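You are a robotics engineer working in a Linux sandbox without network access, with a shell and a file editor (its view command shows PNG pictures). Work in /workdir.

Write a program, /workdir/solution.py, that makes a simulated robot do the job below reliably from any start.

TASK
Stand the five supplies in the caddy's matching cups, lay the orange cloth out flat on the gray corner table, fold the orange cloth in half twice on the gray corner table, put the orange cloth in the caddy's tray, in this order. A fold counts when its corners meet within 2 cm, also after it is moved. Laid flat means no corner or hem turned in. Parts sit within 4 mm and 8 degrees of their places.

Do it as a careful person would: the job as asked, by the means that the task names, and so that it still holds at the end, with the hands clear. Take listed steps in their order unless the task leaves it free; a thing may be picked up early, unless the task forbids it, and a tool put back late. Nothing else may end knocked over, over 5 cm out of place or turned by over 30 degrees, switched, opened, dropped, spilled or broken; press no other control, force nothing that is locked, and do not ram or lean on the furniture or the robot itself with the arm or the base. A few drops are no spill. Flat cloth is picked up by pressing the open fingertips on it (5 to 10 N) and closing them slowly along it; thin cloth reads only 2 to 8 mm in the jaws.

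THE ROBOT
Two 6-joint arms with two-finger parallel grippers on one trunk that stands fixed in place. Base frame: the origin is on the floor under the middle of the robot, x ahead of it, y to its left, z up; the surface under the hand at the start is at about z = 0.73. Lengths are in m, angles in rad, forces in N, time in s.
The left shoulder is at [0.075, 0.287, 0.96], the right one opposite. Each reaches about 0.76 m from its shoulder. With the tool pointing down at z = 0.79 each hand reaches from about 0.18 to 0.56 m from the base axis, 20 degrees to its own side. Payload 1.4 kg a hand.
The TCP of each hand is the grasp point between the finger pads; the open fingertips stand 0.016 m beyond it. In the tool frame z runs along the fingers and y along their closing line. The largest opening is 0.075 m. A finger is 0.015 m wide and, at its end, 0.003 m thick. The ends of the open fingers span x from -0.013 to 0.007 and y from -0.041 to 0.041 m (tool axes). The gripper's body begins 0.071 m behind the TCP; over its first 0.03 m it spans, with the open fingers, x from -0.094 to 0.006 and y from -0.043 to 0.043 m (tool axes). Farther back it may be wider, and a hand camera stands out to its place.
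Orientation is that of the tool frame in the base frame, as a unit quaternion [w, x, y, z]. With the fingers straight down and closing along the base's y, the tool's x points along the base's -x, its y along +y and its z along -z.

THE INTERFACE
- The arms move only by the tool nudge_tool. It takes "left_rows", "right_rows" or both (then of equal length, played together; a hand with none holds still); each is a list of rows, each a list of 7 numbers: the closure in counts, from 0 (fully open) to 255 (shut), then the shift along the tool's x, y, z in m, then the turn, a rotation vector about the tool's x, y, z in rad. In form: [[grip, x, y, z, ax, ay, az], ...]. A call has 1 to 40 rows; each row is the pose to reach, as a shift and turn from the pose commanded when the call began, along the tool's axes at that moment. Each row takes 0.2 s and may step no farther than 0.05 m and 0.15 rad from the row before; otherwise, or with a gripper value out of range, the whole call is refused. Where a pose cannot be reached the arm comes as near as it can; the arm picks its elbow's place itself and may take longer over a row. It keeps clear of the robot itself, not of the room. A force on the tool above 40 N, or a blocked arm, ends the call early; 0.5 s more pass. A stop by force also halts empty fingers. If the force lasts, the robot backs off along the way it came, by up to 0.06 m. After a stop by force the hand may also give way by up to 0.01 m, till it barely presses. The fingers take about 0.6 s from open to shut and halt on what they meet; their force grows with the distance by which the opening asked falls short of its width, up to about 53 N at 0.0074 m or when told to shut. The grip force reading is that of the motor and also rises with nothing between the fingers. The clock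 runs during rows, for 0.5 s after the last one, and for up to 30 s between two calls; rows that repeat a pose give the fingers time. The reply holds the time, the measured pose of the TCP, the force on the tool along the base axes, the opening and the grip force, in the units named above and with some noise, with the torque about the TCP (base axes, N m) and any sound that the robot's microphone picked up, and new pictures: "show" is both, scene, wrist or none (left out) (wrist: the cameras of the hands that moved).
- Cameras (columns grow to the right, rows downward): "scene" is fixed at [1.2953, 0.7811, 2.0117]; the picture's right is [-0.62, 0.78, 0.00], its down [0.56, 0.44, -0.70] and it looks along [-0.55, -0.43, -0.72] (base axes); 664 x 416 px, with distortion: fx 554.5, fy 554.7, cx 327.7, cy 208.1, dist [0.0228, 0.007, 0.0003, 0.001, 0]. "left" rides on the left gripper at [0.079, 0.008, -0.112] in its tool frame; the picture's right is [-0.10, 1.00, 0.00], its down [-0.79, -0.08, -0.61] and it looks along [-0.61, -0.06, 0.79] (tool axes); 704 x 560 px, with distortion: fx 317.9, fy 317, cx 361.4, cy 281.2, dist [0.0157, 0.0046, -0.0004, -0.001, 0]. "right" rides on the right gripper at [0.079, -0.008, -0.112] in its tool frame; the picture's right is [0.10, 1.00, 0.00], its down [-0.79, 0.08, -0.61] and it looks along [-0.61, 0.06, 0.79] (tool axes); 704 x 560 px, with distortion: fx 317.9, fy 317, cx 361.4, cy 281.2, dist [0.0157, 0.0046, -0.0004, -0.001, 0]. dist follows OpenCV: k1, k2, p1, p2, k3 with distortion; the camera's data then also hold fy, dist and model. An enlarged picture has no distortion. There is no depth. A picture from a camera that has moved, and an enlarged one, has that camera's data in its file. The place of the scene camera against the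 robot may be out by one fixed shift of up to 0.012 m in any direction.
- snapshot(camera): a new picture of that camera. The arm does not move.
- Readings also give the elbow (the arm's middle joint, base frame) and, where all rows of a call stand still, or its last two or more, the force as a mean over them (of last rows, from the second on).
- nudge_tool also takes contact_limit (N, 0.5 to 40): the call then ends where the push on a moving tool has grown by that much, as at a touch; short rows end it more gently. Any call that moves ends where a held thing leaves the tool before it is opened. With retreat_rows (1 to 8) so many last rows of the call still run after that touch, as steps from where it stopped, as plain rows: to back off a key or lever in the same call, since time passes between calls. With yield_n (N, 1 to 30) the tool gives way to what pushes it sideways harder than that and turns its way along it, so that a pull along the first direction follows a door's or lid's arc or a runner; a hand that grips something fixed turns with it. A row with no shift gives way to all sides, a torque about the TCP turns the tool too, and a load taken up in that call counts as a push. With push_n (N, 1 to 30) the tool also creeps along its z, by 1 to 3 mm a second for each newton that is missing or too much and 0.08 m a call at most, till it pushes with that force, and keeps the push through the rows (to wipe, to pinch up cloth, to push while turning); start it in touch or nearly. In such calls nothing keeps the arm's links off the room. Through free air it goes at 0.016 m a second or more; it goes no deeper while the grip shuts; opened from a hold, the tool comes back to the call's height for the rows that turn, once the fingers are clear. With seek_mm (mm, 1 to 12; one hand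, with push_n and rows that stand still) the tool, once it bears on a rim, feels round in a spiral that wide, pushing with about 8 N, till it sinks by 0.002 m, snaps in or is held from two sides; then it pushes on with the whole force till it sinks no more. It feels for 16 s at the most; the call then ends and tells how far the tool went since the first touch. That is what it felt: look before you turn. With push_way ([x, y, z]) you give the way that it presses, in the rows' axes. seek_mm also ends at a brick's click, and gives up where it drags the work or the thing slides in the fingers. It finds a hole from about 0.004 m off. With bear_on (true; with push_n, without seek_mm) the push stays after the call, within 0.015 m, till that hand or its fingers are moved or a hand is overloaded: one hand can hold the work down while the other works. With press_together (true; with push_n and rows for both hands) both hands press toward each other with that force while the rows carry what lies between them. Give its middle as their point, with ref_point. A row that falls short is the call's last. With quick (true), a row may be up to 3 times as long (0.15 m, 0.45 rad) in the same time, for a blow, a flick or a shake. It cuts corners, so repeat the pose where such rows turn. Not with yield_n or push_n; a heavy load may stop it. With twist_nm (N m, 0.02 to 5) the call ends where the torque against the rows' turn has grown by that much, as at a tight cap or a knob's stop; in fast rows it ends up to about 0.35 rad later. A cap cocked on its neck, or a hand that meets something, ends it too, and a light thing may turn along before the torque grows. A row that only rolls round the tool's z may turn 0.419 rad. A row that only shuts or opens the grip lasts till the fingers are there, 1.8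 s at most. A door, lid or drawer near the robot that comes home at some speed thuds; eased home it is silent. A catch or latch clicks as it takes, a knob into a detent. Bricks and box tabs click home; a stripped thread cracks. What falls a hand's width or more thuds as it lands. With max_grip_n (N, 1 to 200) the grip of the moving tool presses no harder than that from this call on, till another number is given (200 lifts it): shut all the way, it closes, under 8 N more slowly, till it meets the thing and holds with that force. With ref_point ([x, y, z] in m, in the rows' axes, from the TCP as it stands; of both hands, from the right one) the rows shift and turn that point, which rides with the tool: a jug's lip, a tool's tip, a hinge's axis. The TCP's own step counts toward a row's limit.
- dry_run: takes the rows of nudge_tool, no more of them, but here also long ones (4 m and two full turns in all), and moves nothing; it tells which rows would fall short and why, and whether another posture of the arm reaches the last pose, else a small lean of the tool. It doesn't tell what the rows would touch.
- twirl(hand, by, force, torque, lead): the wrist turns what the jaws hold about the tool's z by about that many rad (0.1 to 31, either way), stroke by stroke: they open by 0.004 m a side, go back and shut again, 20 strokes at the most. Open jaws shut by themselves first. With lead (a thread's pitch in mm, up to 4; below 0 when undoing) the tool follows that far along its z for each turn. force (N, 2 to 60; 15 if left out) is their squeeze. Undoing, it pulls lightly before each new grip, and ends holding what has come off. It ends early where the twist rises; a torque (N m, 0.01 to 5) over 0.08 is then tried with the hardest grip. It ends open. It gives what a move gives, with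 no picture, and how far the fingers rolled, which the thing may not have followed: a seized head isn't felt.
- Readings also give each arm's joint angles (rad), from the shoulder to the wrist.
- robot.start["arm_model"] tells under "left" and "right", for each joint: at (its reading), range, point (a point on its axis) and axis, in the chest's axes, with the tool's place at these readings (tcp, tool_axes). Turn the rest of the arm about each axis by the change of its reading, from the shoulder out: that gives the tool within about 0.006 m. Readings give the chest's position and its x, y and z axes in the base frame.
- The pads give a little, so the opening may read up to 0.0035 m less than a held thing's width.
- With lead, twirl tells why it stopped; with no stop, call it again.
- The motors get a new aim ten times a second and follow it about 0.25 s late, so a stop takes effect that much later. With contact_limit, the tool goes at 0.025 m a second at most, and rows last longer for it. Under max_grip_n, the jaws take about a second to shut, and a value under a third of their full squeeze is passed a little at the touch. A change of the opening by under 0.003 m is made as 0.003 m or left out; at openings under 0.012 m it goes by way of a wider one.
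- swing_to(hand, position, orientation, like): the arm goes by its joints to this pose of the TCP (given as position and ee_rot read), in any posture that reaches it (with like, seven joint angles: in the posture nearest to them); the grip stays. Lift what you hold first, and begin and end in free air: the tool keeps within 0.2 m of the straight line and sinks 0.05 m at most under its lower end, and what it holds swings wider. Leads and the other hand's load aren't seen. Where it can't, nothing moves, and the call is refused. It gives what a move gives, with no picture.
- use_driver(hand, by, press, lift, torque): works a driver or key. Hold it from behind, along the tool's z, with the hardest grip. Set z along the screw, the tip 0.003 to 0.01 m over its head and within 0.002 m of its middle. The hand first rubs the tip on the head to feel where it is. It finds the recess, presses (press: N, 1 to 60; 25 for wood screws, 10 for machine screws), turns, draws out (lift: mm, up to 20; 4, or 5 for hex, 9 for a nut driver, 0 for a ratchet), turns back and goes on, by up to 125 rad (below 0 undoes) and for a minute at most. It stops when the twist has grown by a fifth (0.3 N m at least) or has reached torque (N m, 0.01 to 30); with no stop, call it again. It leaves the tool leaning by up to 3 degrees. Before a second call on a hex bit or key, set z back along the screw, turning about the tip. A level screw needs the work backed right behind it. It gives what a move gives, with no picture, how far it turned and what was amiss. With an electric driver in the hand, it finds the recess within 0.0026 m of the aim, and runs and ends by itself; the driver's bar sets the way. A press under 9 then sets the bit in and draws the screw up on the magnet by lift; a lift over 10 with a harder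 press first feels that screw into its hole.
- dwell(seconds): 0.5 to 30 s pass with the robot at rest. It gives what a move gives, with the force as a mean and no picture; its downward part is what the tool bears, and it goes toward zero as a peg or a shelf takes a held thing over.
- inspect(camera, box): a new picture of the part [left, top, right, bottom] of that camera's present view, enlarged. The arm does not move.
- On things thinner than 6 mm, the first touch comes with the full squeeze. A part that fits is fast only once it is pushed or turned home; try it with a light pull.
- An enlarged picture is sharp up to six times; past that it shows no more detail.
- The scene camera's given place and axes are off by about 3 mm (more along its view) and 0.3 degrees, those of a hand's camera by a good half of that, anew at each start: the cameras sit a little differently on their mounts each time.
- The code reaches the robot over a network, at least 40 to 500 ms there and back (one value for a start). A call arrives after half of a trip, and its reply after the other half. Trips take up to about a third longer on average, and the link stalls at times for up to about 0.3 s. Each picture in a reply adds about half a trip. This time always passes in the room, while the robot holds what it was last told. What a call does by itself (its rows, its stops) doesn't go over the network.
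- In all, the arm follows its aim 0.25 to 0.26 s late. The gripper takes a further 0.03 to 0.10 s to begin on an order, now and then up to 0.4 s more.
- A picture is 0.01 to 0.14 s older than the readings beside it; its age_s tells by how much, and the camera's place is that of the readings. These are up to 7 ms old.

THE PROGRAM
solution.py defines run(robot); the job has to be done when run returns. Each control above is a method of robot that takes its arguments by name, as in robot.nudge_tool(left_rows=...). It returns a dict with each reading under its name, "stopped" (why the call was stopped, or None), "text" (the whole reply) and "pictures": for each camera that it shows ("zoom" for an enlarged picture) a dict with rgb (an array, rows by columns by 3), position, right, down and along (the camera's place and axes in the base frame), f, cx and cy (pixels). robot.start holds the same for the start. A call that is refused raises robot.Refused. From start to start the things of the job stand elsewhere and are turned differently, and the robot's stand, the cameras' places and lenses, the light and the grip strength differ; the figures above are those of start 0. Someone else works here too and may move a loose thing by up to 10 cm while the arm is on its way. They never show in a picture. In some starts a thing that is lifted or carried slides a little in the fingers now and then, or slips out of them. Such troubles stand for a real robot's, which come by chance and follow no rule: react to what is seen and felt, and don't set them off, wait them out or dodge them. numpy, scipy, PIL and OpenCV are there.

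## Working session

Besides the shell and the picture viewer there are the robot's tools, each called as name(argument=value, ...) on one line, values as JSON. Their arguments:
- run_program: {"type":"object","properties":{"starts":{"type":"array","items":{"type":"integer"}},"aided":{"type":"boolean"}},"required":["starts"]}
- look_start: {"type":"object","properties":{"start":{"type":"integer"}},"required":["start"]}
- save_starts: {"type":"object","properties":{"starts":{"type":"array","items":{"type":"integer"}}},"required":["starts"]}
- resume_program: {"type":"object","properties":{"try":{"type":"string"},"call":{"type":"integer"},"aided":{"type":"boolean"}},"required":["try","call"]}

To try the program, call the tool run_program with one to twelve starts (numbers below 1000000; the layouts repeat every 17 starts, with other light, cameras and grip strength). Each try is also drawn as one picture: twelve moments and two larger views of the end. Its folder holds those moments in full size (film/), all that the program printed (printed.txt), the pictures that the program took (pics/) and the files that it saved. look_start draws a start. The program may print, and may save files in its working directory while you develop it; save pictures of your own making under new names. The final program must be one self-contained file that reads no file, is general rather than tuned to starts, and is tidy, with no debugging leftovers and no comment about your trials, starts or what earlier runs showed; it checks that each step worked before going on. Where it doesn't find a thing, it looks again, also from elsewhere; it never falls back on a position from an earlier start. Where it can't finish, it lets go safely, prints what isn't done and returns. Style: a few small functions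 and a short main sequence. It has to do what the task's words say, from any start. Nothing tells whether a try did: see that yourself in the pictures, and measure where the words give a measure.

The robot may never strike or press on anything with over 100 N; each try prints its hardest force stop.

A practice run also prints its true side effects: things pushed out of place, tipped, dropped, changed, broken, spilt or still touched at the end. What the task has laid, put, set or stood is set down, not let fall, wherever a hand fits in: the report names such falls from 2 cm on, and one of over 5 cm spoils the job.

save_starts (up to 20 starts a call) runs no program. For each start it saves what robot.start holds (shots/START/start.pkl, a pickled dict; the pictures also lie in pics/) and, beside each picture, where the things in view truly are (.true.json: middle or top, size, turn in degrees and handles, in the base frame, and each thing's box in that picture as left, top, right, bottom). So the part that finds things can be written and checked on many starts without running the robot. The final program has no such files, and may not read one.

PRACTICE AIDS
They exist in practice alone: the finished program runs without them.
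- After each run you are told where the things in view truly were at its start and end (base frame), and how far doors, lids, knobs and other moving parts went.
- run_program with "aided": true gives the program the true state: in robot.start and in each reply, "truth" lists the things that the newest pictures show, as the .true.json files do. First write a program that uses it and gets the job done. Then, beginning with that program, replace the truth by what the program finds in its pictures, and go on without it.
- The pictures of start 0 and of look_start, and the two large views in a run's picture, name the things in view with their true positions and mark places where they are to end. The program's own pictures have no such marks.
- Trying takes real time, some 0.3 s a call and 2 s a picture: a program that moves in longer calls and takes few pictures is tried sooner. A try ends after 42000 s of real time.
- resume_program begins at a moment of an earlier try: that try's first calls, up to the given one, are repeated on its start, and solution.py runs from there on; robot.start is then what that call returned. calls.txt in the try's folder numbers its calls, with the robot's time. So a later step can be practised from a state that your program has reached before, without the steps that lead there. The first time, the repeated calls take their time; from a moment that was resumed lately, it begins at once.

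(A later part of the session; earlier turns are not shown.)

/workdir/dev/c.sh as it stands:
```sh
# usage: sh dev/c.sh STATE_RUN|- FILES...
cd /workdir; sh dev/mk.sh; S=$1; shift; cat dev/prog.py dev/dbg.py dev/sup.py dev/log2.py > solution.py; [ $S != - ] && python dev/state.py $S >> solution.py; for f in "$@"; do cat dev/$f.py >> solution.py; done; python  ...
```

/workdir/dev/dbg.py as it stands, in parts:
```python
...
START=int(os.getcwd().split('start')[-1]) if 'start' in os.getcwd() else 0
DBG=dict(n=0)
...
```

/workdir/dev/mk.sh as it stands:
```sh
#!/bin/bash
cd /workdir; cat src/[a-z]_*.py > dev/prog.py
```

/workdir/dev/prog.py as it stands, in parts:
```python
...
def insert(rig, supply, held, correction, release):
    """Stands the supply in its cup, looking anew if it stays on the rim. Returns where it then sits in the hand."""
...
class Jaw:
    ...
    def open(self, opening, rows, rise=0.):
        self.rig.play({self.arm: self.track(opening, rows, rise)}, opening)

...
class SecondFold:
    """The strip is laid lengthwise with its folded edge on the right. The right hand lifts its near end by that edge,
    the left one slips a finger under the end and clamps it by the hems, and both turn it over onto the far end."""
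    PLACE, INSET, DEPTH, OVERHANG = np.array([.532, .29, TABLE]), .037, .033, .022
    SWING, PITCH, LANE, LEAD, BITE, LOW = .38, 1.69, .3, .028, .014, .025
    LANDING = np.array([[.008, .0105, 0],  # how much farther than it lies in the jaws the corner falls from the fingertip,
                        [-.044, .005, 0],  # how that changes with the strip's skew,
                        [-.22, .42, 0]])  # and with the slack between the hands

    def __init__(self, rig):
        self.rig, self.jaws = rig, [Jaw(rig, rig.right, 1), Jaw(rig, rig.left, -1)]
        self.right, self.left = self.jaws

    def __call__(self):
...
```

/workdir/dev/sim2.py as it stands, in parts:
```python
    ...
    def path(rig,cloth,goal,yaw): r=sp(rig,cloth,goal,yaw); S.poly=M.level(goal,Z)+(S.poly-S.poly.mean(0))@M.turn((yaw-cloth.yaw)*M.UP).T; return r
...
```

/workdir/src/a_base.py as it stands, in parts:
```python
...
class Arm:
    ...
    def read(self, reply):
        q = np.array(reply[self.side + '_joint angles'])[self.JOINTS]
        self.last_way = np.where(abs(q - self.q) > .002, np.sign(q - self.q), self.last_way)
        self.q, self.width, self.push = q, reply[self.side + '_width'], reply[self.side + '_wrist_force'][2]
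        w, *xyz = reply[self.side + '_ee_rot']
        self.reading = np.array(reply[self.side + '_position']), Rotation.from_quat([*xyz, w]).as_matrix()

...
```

View /workdir/dev/s1.png

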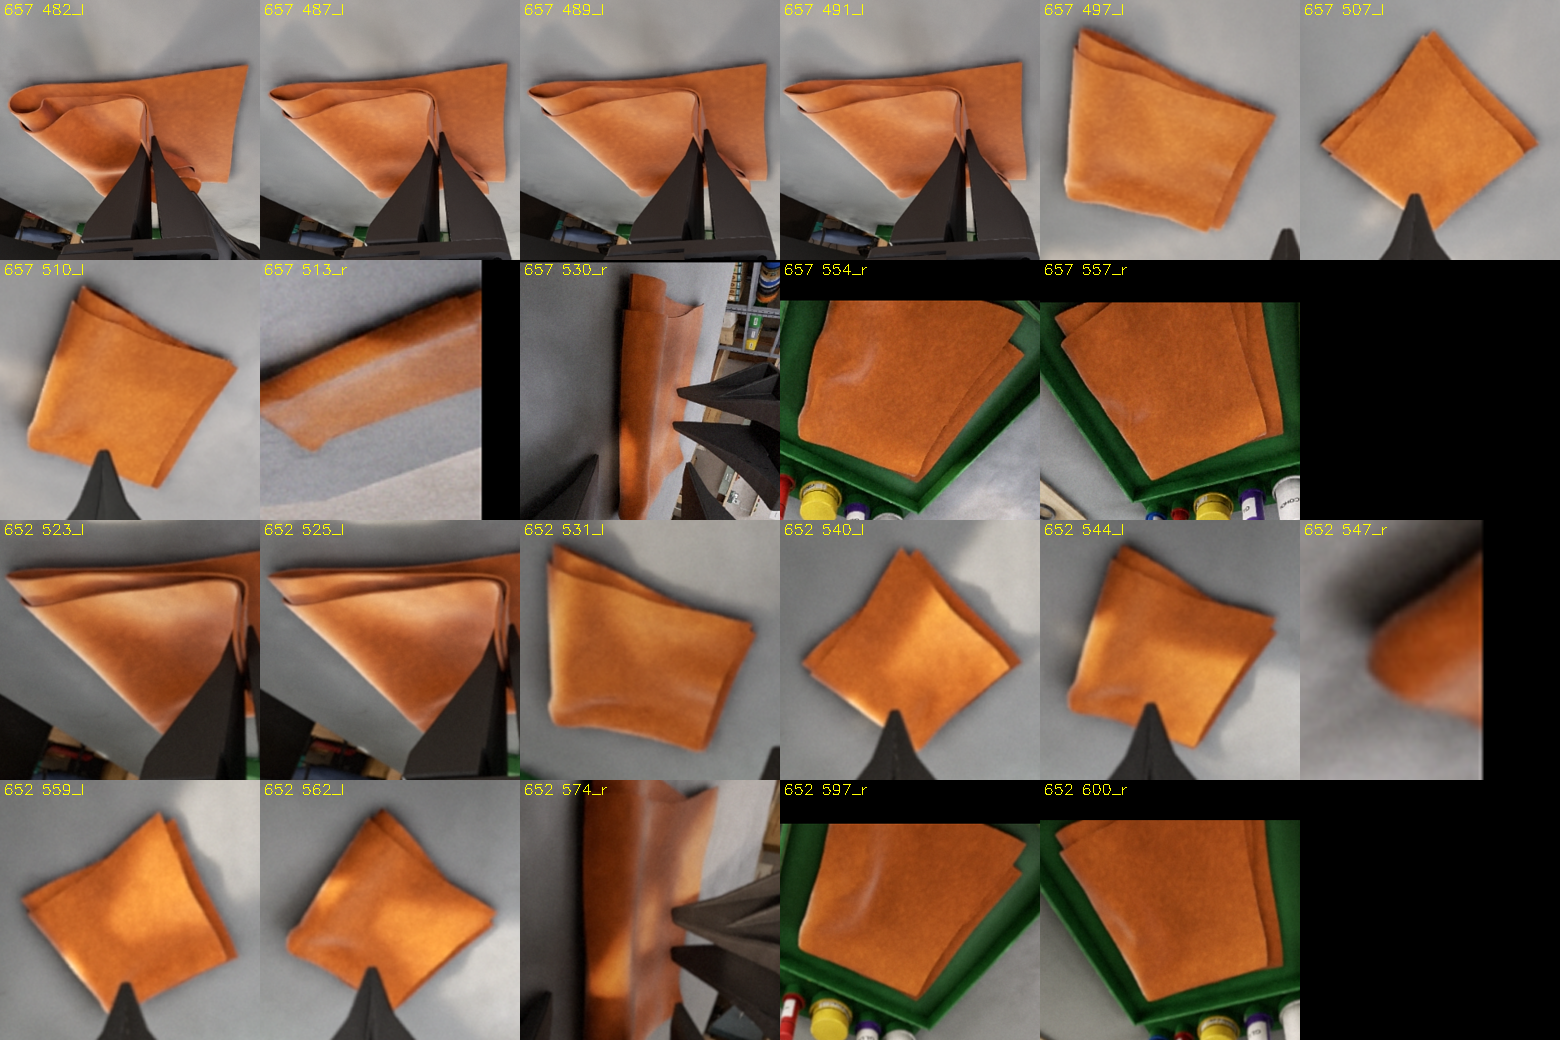

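```bash
cd /workdir; cat dev/y11.py; cat dev/log2.py; cat dev/exp32.py; python dev/y11.py 045 | cut -c1-260; grep -v "^$" runs/045_start629/log.txt | cut -c1-230 | tail -22
```

```text
import glob,re,sys,numpy as np
np.set_printoptions(precision=1,suppress=True,linewidth=200)
for run in sys.argv[1:]:
    R=[]
    for d in sorted(glob.glob(f'runs/{run}_start*')):
        try: L=open(d+'/log.txt').read()
        except: continue
        o=[]
        for tag in('fold2','turned','tray'):
            m=re.findall(tag+r' =(\d+)/\d+ (\[\[.*?\]\])',L)
            if m:
                C=np.array(eval(m[-1][1]),float); o.append((int(m[-1][0]),(C[:2].mean(0)-C[2:].mean(0))[:2],(C[1]-C[0])[:2],(C[3]-C[2])[:2]))
        if o: print(d[5:],*[f'| {a} off{b} top{c} bot{e}' for a,b,c,e in o]); R.append(np.r_[o[0][1],o[0][2],o[0][3]])
    print('mean',np.mean(R,0),'sd',np.std(R,0))
import sys
def corners(rig,name,c,rad=.15):
    t=tr(zoom(rig,c,rad,name),'orange cloth'); DBG['C']=np.array(t['own_corners']) if t else DBG.get('C',np.zeros((4,3))); DBG['top']=t and mm(t['top_z']-TABLE); return DBG['C']
def truth():
    t=tr(DBG['r'],'orange cloth'); return np.array(t['own_corners']) if t else None
def spread(C): return '=%d/%d'%tuple(1e3*max(norm((a-b)[:n]) for a in C for b in C) for n in(3,2))
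def show(rig,name,c,rad=.125):
    C=corners(rig,name,c,rad); m=level(C.mean(0),TABLE); log(name,spread(C),[mm(C[i]-m) for i in(3,0,1,2)],'top',DBG['top']); return C
def around(owner,name,before=None,after=None):
    f=getattr(owner,name) if owner else globals()[name]
    def g(*a,**k):
        before and before(*a,**k)
        try: r=f(*a,**k)
        except Failed as e:
            if DBG.get('e') is not e: log('FAILED in',name,e)
            DBG['e']=e; raise
        after and after(r,*a,**k); return r
    g.__name__=name; setattr(owner,name,g) if owner else globals().__setitem__(name,g)
def _seen(c,rig,p):
    C=truth(); o=''
    if C is not None: o=spread(C) if c.size.max()<.22 else [mm((C[i]-C[j])[:2]) for i,j in((1,2),(0,3))] if c.size.min()<.22 else ''
    log('see',mm(c.size),'a%.0f'%(c.area*1e3),mm(c.middle[:2]),'%.0f'%np.degrees(c.yaw),[n for n in(0,1,2) if c.folded(n)],o)
around(None,'see_cloth',after=_seen)
_mv=Rig.move
def _m(s,paths,*a,**k):
    st=_mv(s,paths,*a,**k)
    if st and (st!='fell short' or sys._getframe(1).f_code.co_name!='slide'): log('MOVE',''.join(a.side[0] for a in paths),st[:80])
    return st
Rig.move=_m
_jp=Jaw.pose
def _p(s,point,height,heading,slope,swing=0.,roll=0.):
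    r=_jp(s,point,height,heading,slope,swing,roll); want=turn(heading*UP)@turn([0,slope,0])@turn(s.side*swing*UP)@[[0,0,1],[-s.side,0,0],[0,-s.side,0]]@turn(roll*UP); d=norm(turn_of(want.T@r[1]))
    if d>.02: DBG.setdefault('alt',[]).append(s.arm.side[0]+'%.0f'%np.degrees(d))
    return r
Jaw.pose=_p
alt=lambda:' '.join(DBG.pop('alt',[]))
W=lambda rig:m1([a.width for a in (rig.right,rig.left)])
def near_pair(C,p): return C[np.argsort(norm(C-p))[:2]]
around(None,'slide'); around(None,'pinch'); around(FirstFold,'take',after=lambda r,s:log(' took',W(s.rig),mm(s.swings)))
around(FirstFold,'lay',after=lambda r,s:log(' laid',W(s.rig),alt()))
def _s0(jaw,nose,heading,*a): DBG['scoop']=nose,turn((heading-np.pi/2)*UP); DBG['C0']=corners(jaw.rig,'scoop0',nose+[0,.06,0],.15)
def _s1(r,jaw,nose,heading,*a):
    R=DBG['scoop'][1]; C=corners(jaw.rig,'scoop',nose+[0,.03,0],.1); log(' scoop',W(jaw.rig)[0],'tip',mm((jaw.tip-level(nose,TABLE))@R),'moved',[mm((c-b)@R)[:2] for c,b in zip(C,DBG['C0'])],alt())
around(None,'scoop',_s0,_s1)
def _shut0(s,rise=0):
    if s.arm.side=='left':
        s.rig.look(s.arm); s.rig.look(s.rig.right); C=corners(s.rig,'traced',s.tip,.1); log(' traced tip',mm(s.tip-[0,0,TABLE]),round(s.arm.push),'A',[mm(a-s.tip) for a in near_pair(C,s.tip)])
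    else: s.rig.look(s.arm); s.rig.look(s.rig.left)
around(Jaw,'shut',_shut0)
def _clamp(r,s):
    s.rig.look(s.rig.left); C=corners(s.rig,'clamped',s.left.tip,.1); log(' clamped',W(s.rig),'yaw %.0f'%np.degrees(s.yaw),'flap',mm(s.flap[:2]),'span',mm(s.span),'A',[mm((a-s.left.tip)@turn(s.yaw*UP)) for a in near_pair(C,s.left.tip)],alt())
around(SecondFold,'clamp',after=_clamp); around(SecondFold,'line_up')
_ci=corner_in
def corner_in(view,near,outward):
    r=_ci(view,near,outward); C=truth()
    if C is not None:
        P=near_pair(C,near if r is None else r); t=P[np.argmax(P@outward)]; DBG.setdefault('ci',[]).append(None if r is None else mm((r-t)[:2]))
    return r
def _aim(r,s):
    C=truth(); C=DBG['C'] if C is None else C; tip=s.left.tip; o=np.argsort(C[:,2])
    log('  aim far',mm(s.far[:2]),'skew %.0f'%np.degrees(s.skew),'go',mm((r-tip)[:2]),'h',mm(tip[2]-TABLE),'T',[mm(t-tip) for t in C[o[2:]]],'ci',DBG.pop('ci',''),W(s.rig),alt())
around(SecondFold,'aim',after=_aim)
def _down(s): s.rig.look(s.rig.right); corners(s.rig,'down',s.far-[.05,.05,0],.11)
around(SecondFold,'let_go',_down,lambda r,s:show(s.rig,'fold2',s.far-[.07,.07,0])); around(SecondFold,'turn_over')
def _open0(s,opening,rows,*a):
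    if s.arm.side=='left':
        C=corners(s.rig,'opening',s.tip,.1); o=np.argsort(C[:,2]); DBG['tip']=s.tip; log('  opening h',mm(s.tip[2]-TABLE),'B',[mm((b-s.tip)[:2]) for b in C[o[:2]]],'T',[mm(t-s.tip) for t in C[o[2:]]])
def _open1(r,s,opening,rows,*a):
    s.rig.look(s.arm)
    if s.arm.side=='left': C=corners(s.rig,'opened',s.tip,.1); log('  opened',[mm(C[i]-level(DBG['tip'],TABLE)) for i in(3,0,1,2)])
around(Jaw,'open',_open0,_open1)
def _carry(r,s,*a): s.rig.look(s.rig.right); show(s.rig,'in',s.jaw.tip); log('  ',W(s.rig)[0],alt())
around(Stowing,'carry',after=_carry)
around(None,'swivel',after=lambda r,rig,p,y:y<1.4 and show(rig,'turned',rig.cloth.middle) is None)
def _tray(r,s):
    o,a=s.rig.caddy; C=show(s.rig,'tray',o+a@TRAY); log(' K',mm((C.mean(0)-o)@a-TRAY))
around(Stowing,'let_go',after=_tray)
for _n in 'lay_flat','fold_once','fold_again','put_in_tray': around(None,_n,after=lambda r,rig,n=_n:log('OK',n))
around(None,'set_free',lambda rig:log('SET FREE',W(rig)))
def skip_supplies(rig):
    for s in rig.supplies: s.done=True
def resumed(robot):
    import base64
    d=pickle.loads(base64.b64decode(STATE)); r=robot.start; DBG['r']=r; robot.start=dict(r,arm_model=d['arm_model']); robot.start.pop('pictures',None)
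    rig=Rig(robot); rig.state[:]=d['state']; rig.cov=d['cov']; skip_supplies(rig)
    for a in rig.arms: a.opening=a.width
    return rig
_run=run
def run(robot):
    try: _run(robot)
    except TimeUp: print('time up')

_he=hem_ends
def hem_ends(view,ends,out):
    r=_he(view,ends,out)
    if r is None: log('  no hem ends',view.arm.side)
    elif view.arm.width<.01: log('  pinched',view.arm.side[0],mm(norm((r-fingertip(view.pose))[:,:2])),m1((fingertip(view.pose)-DBG['mid'])@unit(r[1]-r[0])))
    return r
around(None,'hem_middle',after=lambda r,*a:DBG.update(mid=r))
def _laid(s):
    s.rig.look(s.rig.left); C=corners(s.rig,'laid',s.end+[.07,0,0],.2); log(' held',[mm((C[i]-C[j])[:2]) for i,j in((1,2),(0,3))])
around(FirstFold,'let_go',_laid)
around(None,'gap_before',after=lambda r,*a:log('  gap',mm(r)))
DBG['cap']=900
stand_supplies=skip_supplies
045_start629 | 18 off[-5.  8.] top[-7. 13.] bot[ 3. -1.] | 23 off[-15.   -2.5] top[-15.  -2.] bot[1. 1.] | 21 off[-16.5   1.5] top[-10.  -1.] bot[1. 2.]
045_start638 | 12 off[2. 0.] top[-4. 12.] bot[4. 2.] | 14 off[-2.5  1. ] top[-14.   0.] bot[-1.  4.] | 13 off[-4.5 -7. ] top[-11.  -1.] bot[-4.  3.]
045_start642 | 15 off[3.5 0. ] top[-6. 14.] bot[3. 2.] | 15 off[-5.  2.] top[-15.  -2.] bot[-1.  4.] | 17 off[-9.  -0.5] top[-15.  -6.] bot[-1.  3.]
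045_start643 | 12 off[ 2.5 -6. ] top[-4. 11.] bot[3. 1.] | 14 off[4.5 0. ] top[-14.   0.] bot[1. 4.] | 13 off[1. 5.] top[-13.   5.] bot[-5. -1.]
045_start644 | 9 off[-3.5  1.5] top[-4.  9.] bot[3. 2.] | 12 off[-4.5 -3.5] top[-12.   0.] bot[-1.  5.] | 13 off[-6.  -3.5] top[-12.   0.] bot[-2.  7.]
045_start645 | 12 off[-1.5 -3. ] top[-4. 12.] bot[3. 2.] | 14 off[-1.5 -3.5] top[-15.   0.] bot[0. 5.] | 13 off[-1.5 -3.5] top[-13.  -2.] bot[-2.  5.]
045_start646 | 13 off[-0.5  3.5] top[-6. 13.] bot[1. 2.] | 14 off[-5.5  0.5] top[-14.  -1.] bot[-1.  2.] | 15 off[-8.5  0.5] top[-12.   0.] bot[-1. -1.]
045_start647 | 10 off[ 0. -1.] top[-2. 11.] bot[4. 3.] | 12 off[-1.5 -1. ] top[-12.   2.] bot[1. 4.] | 15 off[-7.5 -1.5] top[-12.  -2.] bot[-3.  1.]
045_start648 | 9 off[-1.5 -1.5] top[-4.  9.] bot[5. 2.] | 12 off[-1.5 -2.5] top[-13.  -2.] bot[0. 5.] | 10 off[-1.5 -2. ] top[-10.  -4.] bot[-3.  6.]
045_start649 | 18 off[  4.5 -10.5] top[-6. 14.] bot[3. 1.] | 17 off[ 8.5 -2.5] top[-16.   2.] bot[1. 3.] | 16 off[8.  2.5] top[-14.  -3.] bot[-2.  4.]
045_start650 | 11 off[-1.5  0. ] top[-5. 10.] bot[2. 0.] | 15 off[-3.5 -2. ] top[-15.   0.] bot[0. 2.] | 13 off[-2.  -1.5] top[-12.  -5.] bot[-2.  2.]
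045_start651 | 9 off[ 0.5 -1.5] top[-4.  9.] bot[3. 2.] | 13 off[ 0.  -1.5] top[-14.  -1.] bot[-2.  4.] | 12 off[-1.5  1. ] top[-12.  -5.] bot[-3.  5.]
mean [-0.  -0.9 -4.7 11.4  3.1  1.5] sd [2.7 4.4 1.3 1.8 1.  1. ]
243  traced tip [416,281,4] 0 A [[-26,25,18],[-37,24,6]]
247  clamped [2.5,2.5] yaw 2 flap [33,21] span [-3,-79,31] A [[-16,28,19],[-24,33,16]] l11 l6
253   aim far [467,321] skew 7 go [133,-13] h 102 T [[2,28,20],[0,36,23]] ci [[-5,7],[-13,6],[-3,6],[-14,3],[6,-1],[3,-2],[6,-2],[6,-1],[4,11],[6,11],[4,2],None] [2.5,2.5] 
257   aim far [461,342] skew 8 go [42,20] h 50 T [[4,28,19],[3,36,22]] ci [[2,4]] [2.5,2.5] 
260   aim far [460,344] skew 9 go [19,3] h 25 T [[4,27,18],[2,35,22]] ci [[1,6]] [2.5,2.5] r6
269   aim far [461,343] skew 8 go [23,-7] h 26 T [[5,27,18],[2,35,23]] ci [[2,5]] [21.6,2.5] r11
271   aim far [466,337] skew 6 go [11,-10] h 23 T [[6,28,18],[2,36,23]] ci [[2,4]] [21.6,2.5] 
272   aim far [466,337] skew 6 go [1,0] h 21 T [[7,28,17],[5,36,22]] ci [[2,4]] [21.6,2.5] 
272   opening h 21 B [[31,32],[34,32]] T [[7,28,17],[5,36,22]]
275   opened [[31,34,3],[24,47,5],[31,33,1],[34,32,2]]
281 fold2 =18/18 [[1,-2,3],[-6,11,5],[1,-3,1],[4,-4,2]] top 21
285 see [151,166] a23 [397,258] 9 [2] =18/18
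285 OK fold_again
306 see [165,149] a22 [354,312] -13 [2] =23/23
306 turned =23/23 [[0,0,3],[-15,-2,4],[7,1,1],[8,2,2]] top 20
334   gap 18
347  scoop 2.2 tip [-4,-11,27] moved [[7,-26],[8,-26],[8,-25],[7,-25]] 
364 in =21/21 [[-3,1,6],[-13,0,6],[8,-2,5],[9,0,6]] top 30
364    2.2 
371 tray =21/21 [[-3,1,6],[-13,0,6],[8,-2,5],[9,0,6]] top 26
371  K [-77,-66,6]
377 OK put_in_tray
```

```bash
cd /workdir; cat > dev/w10.py <<'E'
import glob,re,sys,numpy as np
np.set_printoptions(precision=0,suppress=True,linewidth=200)
for run in sys.argv[1:]:
    for d in sorted(glob.glob(f'runs/{run}_start*')):
        try: L=open(d+'/log.txt').read()
        except: continue
        o=[np.array(eval(m[-1][1]),float) for tag in('turned','tray') for m in [re.findall(tag+r' =(\d+)/\d+ (\[\[.*?\]\])',L)] if m]
        sc=re.findall(r'scoop ([\d.]+) tip (\[.*?\]) moved (\[\[.*?\]\])',L); g=re.findall(r'gap (\d+)',L); w=re.findall(r'in =.*\n\d+\s+([\d.]+)',L); se=re.findall(r'see \[\d+,\d+\] a\d+ (\[.*?\]) (-?\d+) \[2\] (=\d+)',L)
        if len(o)==2:
            rel=lambda C:(C[:2]-C[2:].mean(0))[:,:2]
            print(d[5:],'w',sc[-1][0],w[-1:],'tip',sc[-1][1],'mv',np.array(eval(sc[-1][2]))[[3,0]].ravel()-np.tile(np.array(eval(sc[-1][2]))[1:3].mean(0),2),'d',(rel(o[1])-rel(o[0])).ravel(),'tray',rel(o[1]).ravel(),len(se))
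E
python dev/w10.py 043 044 045
```

```text
043_start627 w 3.5 ['3.5'] tip [-3,-19,18] mv [-0.  0. -0.  0.] d [2. 4. 5. 4.] tray [ 3.  2. -3.  3.] 2
043_start629 w 2.9 ['2.5'] tip [-5,-13,25] mv [ 0.  0.  1. -1.] d [-2.  2.  0.  5.] tray [ -8.   1. -20.   2.] 3
043_start632 w 3.0 ['3.0'] tip [-5,-17,20] mv [-0.  0. -0.  2.] d [ -6.  -3.  -6. -10.] tray [ -2.   1. -12.  -5.] 2
043_start633 w 2.7 ['2.7'] tip [-4,-11,26] mv [0. 0. 0. 1.] d [ 0.  1.  2. -1.] tray [  3.  -0. -10.  -2.] 2
043_start634 w 2.7 ['3.1'] tip [-2,-13,26] mv [0. 0. 0. 2.] d [ 2. -2.  4. -0.] tray [  4.  -6. -10.  -6.] 2
043_start635 w 3.2 ['3.2'] tip [-3,-13,21] mv [ 0.  0.  0. -1.] d [-2.  0. -2. -0.] tray [-11.   6. -23.   6.] 2
043_start636 w 3.1 ['3.1'] tip [-3,-12,26] mv [-2.  0.  0. -0.] d [ -0.  -7.  -0. -12.] tray [  0.  -9.  -8. -11.] 2
043_start637 w 3.0 ['3.2'] tip [-1,-12,26] mv [ 0.  0.  2. -1.] d [-3.  0. -2. -4.] tray [  0.   4. -12.   0.] 3
043_start638 w 2.6 ['2.6'] tip [-5,-13,28] mv [-0.  0.  0. -0.] d [ -3.  -6.   1. -16.] tray [-12.  -3. -20. -12.] 2
043_start639 w 3.0 ['2.7'] tip [-3,-13,25] mv [ 0. -0.  0.  0.] d [-2. -2. -4. -5.] tray [ -0.   2. -12.  -0.] 2
043_start640 w 2.9 ['2.6'] tip [-4,-20,20] mv [-1.  0. -3. -2.] d [ -7.  -6.  -1. -10.] tray [-16.   3. -26. -14.] 3
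043_start641 w 3.2 ['3.8'] tip [-2,-13,24] mv [ 0. -2.  0.  0.] d [-4. -4. -2. -4.] tray [ -8.  -2. -19.  -4.] 2
044_start629 w 2.5 ['2.5'] tip [-2,-14,25] mv [-1.  0. -1.  0.] d [-4.  2. -0.  2.] tray [ -2.  -2. -16.  -2.] 2
044_start635 w 3.6 ['3.6'] tip [-3,-14,20] mv [0. 0. 0. 1.] d [ 0. -3.  5.  3.] tray [12. -0.  0.  4.] 2
044_start638 w 8.8 ['8.5'] tip [-3,-14,23] mv [-1. -0. -2. -2.] d [ -2.  -4.  -2. -20.] tray [  6.  -4.  -9. -20.] 2
044_start640 w 3.1 ['3.1'] tip [-4,-11,25] mv [-1. -1.  0.  0.] d [-2. -2.  0. -3.] tray [  1.   0. -10.   0.] 2
044_start642 w 10.6 ['9.6'] tip [-2,-15,23] mv [-1. -1. -2. -3.] d [-0. -2. -4. -8.] tray [ 8.  1. -8. -4.] 2
044_start643 w 3.1 ['3.1'] tip [-2,-14,25] mv [-1.  0. -1.  0.] d [-6.  4. -8.  0.] tray [16.  8.  1.  5.] 2
045_start629 w 2.2 ['2.2'] tip [-4,-11,27] mv [-1.  0. -1. -0.] d [-4.  4.  1.  4.] tray [-12.   2. -22.   1.] 2
045_start638 w 2.7 ['2.9'] tip [-4,-12,25] mv [-0.  0. -0.  1.] d [-4. -8. -0. -8.] tray [  1.  -6. -10.  -8.] 2
045_start642 w 3.2 ['3.2'] tip [-3,-13,25] mv [-0. -0. -0.  0.] d [-4. -0. -4. -4.] tray [ -2.   2. -16.  -4.] 2
045_start643 w 2.5 ['2.5'] tip [-4,-12,26] mv [ 0. -0. -0. -0.] d [-4.  2. -3.  8.] tray [ 8.  2. -6.  8.] 2
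045_start644 w 2.0 ['2.0'] tip [-4,-18,21] mv [-0.  0. -0.  0.] d [-2.  0. -2.  0.] tray [  0.  -4. -12.  -4.] 2
045_start645 w 2.9 ['2.9'] tip [-4,-11,26] mv [ 0. -0.  0. -0.] d [-1.  1.  1. -1.] tray [ 5. -2. -8. -4.] 2
045_start646 w 2.9 ['2.9'] tip [-3,-11,26] mv [-1. -1.  0.  0.] d [-4. -0. -2.  0.] tray [ -2.   0. -14.   0.] 2
045_start647 w 2.6 ['2.6'] tip [-4,-13,25] mv [-1.  0. -2. -1.] d [-6.  2. -6. -2.] tray [ -2.  -0. -14.  -2.] 2
045_start648 w 2.3 ['2.3'] tip [-4,-15,25] mv [-1.  0.  0.  1.] d [-2.  2.  2. -0.] tray [ 4.  0. -6. -4.] 2
045_start649 w 3.1 ['3.7'] tip [-5,-15,26] mv [-1.  1. -1.  1.] d [-2.  8.  0.  2.] tray [15.  4.  1.  1.] 2
045_start650 w 8.3 ['2.9'] tip [-6,-16,20] mv [-1. -1. -1. -2.] d [ 0.  3.  3. -2.] tray [ 4.  1. -8. -4.] 2
045_start651 w 2.9 ['2.9'] tip [-4,-12,26] mv [-1.  0. -1.  1.] d [-2.  4. -0.  0.] tray [ 4.  4. -8. -2.] 2
```

```bash
cd /workdir; python - <<'E'
import sys; sys.path.insert(0,'dev'); from sub import *
sub('g',"[[.008, .0105, 0],","[[.0065, .0125, 0],")
E
cat > dev/exp34.py <<'E'
DBG['cap']=1300
if START in (652,657): stand_supplies=skip_supplies
E
sh dev/mk.sh; cd dev; timeout 280 python sim2.py 1 2>&1 | tail -5; cd ..; sh dev/c.sh - exp34
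```

```text
        ~~~~~^^^
  File "/workdir/dev/sim2.py", line 12, in setup
    M.find_caddy=find; M.stand_supplies=M.skip_supplies; M.sight_caddy=lambda *a:True; M.Rig.press=lambda *a:None; M.truth=lambda:S.poly; M.cv2.imwrite=lambda *a:0
                                        ^^^^^^^^^^^^^^^
AttributeError: module 'sol' has no attribute 'skip_supplies'. Did you mean: 'new_supplies'?
undefined STATE in resumed
```

```bash
cd /workdir; cat dev/sim2.py | head -40; timeout 280 python dev/sim2.py 1 2>&1 | tail -8
```

```text
import sys; sys.path.insert(0,'/workdir/dev')
from sim import Sim
import os,numpy as np,importlib.util as I
from scipy.optimize import linprog
from scipy.spatial import ConvexHull
def depth(A,B):
    E=np.r_[ConvexHull(A).equations,ConvexHull(B).equations]; r=linprog([0,0,0,1],A_ub=np.c_[E[:,:3],-np.ones(len(E))],b_ub=-E[:,3],bounds=[(None,None)]*4); return 2*r.x[3]
def setup(k):
    os.makedirs(f'/tmp/sim_start{k}',exist_ok=True); os.chdir(f'/tmp/sim_start{k}'); os.system('rm -f *')
    sp=I.spec_from_file_location('sol','/workdir/solution.py'); M=I.module_from_spec(sp); sp.loader.exec_module(M); S=Sim(k,M); M.dump=lambda *a,**k:0; S.G=[]; Z=.732
    def find(rig): g=S.T['green caddy']; rig.state[:3]=*g['centre'][:2],np.radians(g['yaw']); rig.set_fingers(rig.arms,0); M.park(rig,*rig.arms); S.rig=rig
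    M.find_caddy=find; M.stand_supplies=M.skip_supplies; M.sight_caddy=lambda *a:True; M.Rig.press=lambda *a:None; M.truth=lambda:S.poly; M.cv2.imwrite=lambda *a:0
    def rect(mid,a,b,yaw=0): S.poly=M.level(mid,Z)+np.array([[-a,-b,0],[a,-b,0],[a,b,0],[-a,b,0]])/2@M.turn(yaw*M.UP).T
    sp=M.slide_path
    def path(rig,cloth,goal,yaw): r=sp(rig,cloth,goal,yaw); S.poly=M.level(goal,Z)+(S.poly-S.poly.mean(0))@M.turn((yaw-cloth.yaw)*M.UP).T; return r
    M.gap_before=lambda *a:.02; M.hem_ends=lambda v,e,o:e if v.arm.width<.01 else M._he(v,e,o); M.slide_path=path; A=M.around
    A(M.FirstFold,'lay',after=lambda r,s:rect(s.end+[.072,0,0],.15,.302))
    def scooped(r,jaw,nose,heading,depth,reach):
        S.poly-=(depth+.022)*M.way(heading)
    A(None,'scoop',after=scooped)
    A(M.SecondFold,'turn_over',lambda s:rect([.38,.245,0],.18,.155)); A(M.SecondFold,'let_go',after=lambda r,s:rect([.39,.24,0],.145,.16))
    A(M.Stowing,'let_go',lambda s:rect(s.rig.caddy[0]+s.rig.caddy[1]@M.TRAY,.16,.145,s.rig.state[2]))
    mv=M.Rig.move
    def m(rig,paths,*a,**kw):
        r=mv(rig,paths,*a,**kw); a,b=[x.shapes() for x in rig.arms]
        if M.norm(rig.left.pose[0]-rig.right.pose[0])<.25: S.G.append((*min((round(1e3*depth(p,q)),i,j) for i,p in enumerate(a) for j,q in enumerate(b)),round(S.r["t"])))
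        return r
    M.Rig.move=m; S.S=[]; pl=M.Rig.play
    def play(rig,tracks,*a,**kw):
        if all(s.done for s in rig.supplies):
            P=np.concatenate([s.surface(s.in_cup(rig.caddy)) for s in rig.supplies])
            for arm,track in tracks.items():
                room=M.Room(rig,arm.opening)
                for p,ax in track:
                    if M.norm(P-p).min()<.4:
                        loc=np.c_[(P-p)@ax,np.ones(len(P))].T; g=[(f@loc).max(0).min() for f in room.faces]; q=arm.solve((p,ax),margin=0); fa=1
                        if q is not None:
                            pts=arm.chain(q)[1]; fa=min(M.norm(P-x).min() for x in np.r_[np.linspace(pts[2],pts[3],8),np.linspace(pts[3],pts[4],4)])-.05
                        S.S.append((round(1e3*min(*g,fa)),int(np.argmin([*g,fa])),arm.side[0],round(S.r['t'])))
        return pl(rig,tracks,*a,**kw)
217 turned =215/215 [[-103,-34,2],[43,-99,2],[103,34,2],[-43,99,2]] top 0
239 see [162,145] a23 [370,285] -24 [2] =215/215
265  scoop 2.0 tip [-2,-18,22] moved [[0,0],[0,0],[0,0],[0,0]] 
279 in =215/215 [[-103,-34,2],[44,-99,2],[103,34,2],[-44,99,2]] top 0
279    2.0 
285 tray =215/215 [[51,95,2],[-90,60,2],[-51,-95,2],[90,-60,2]] top 0
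285  K [0,0,2]
291 OK put_in_tray
```

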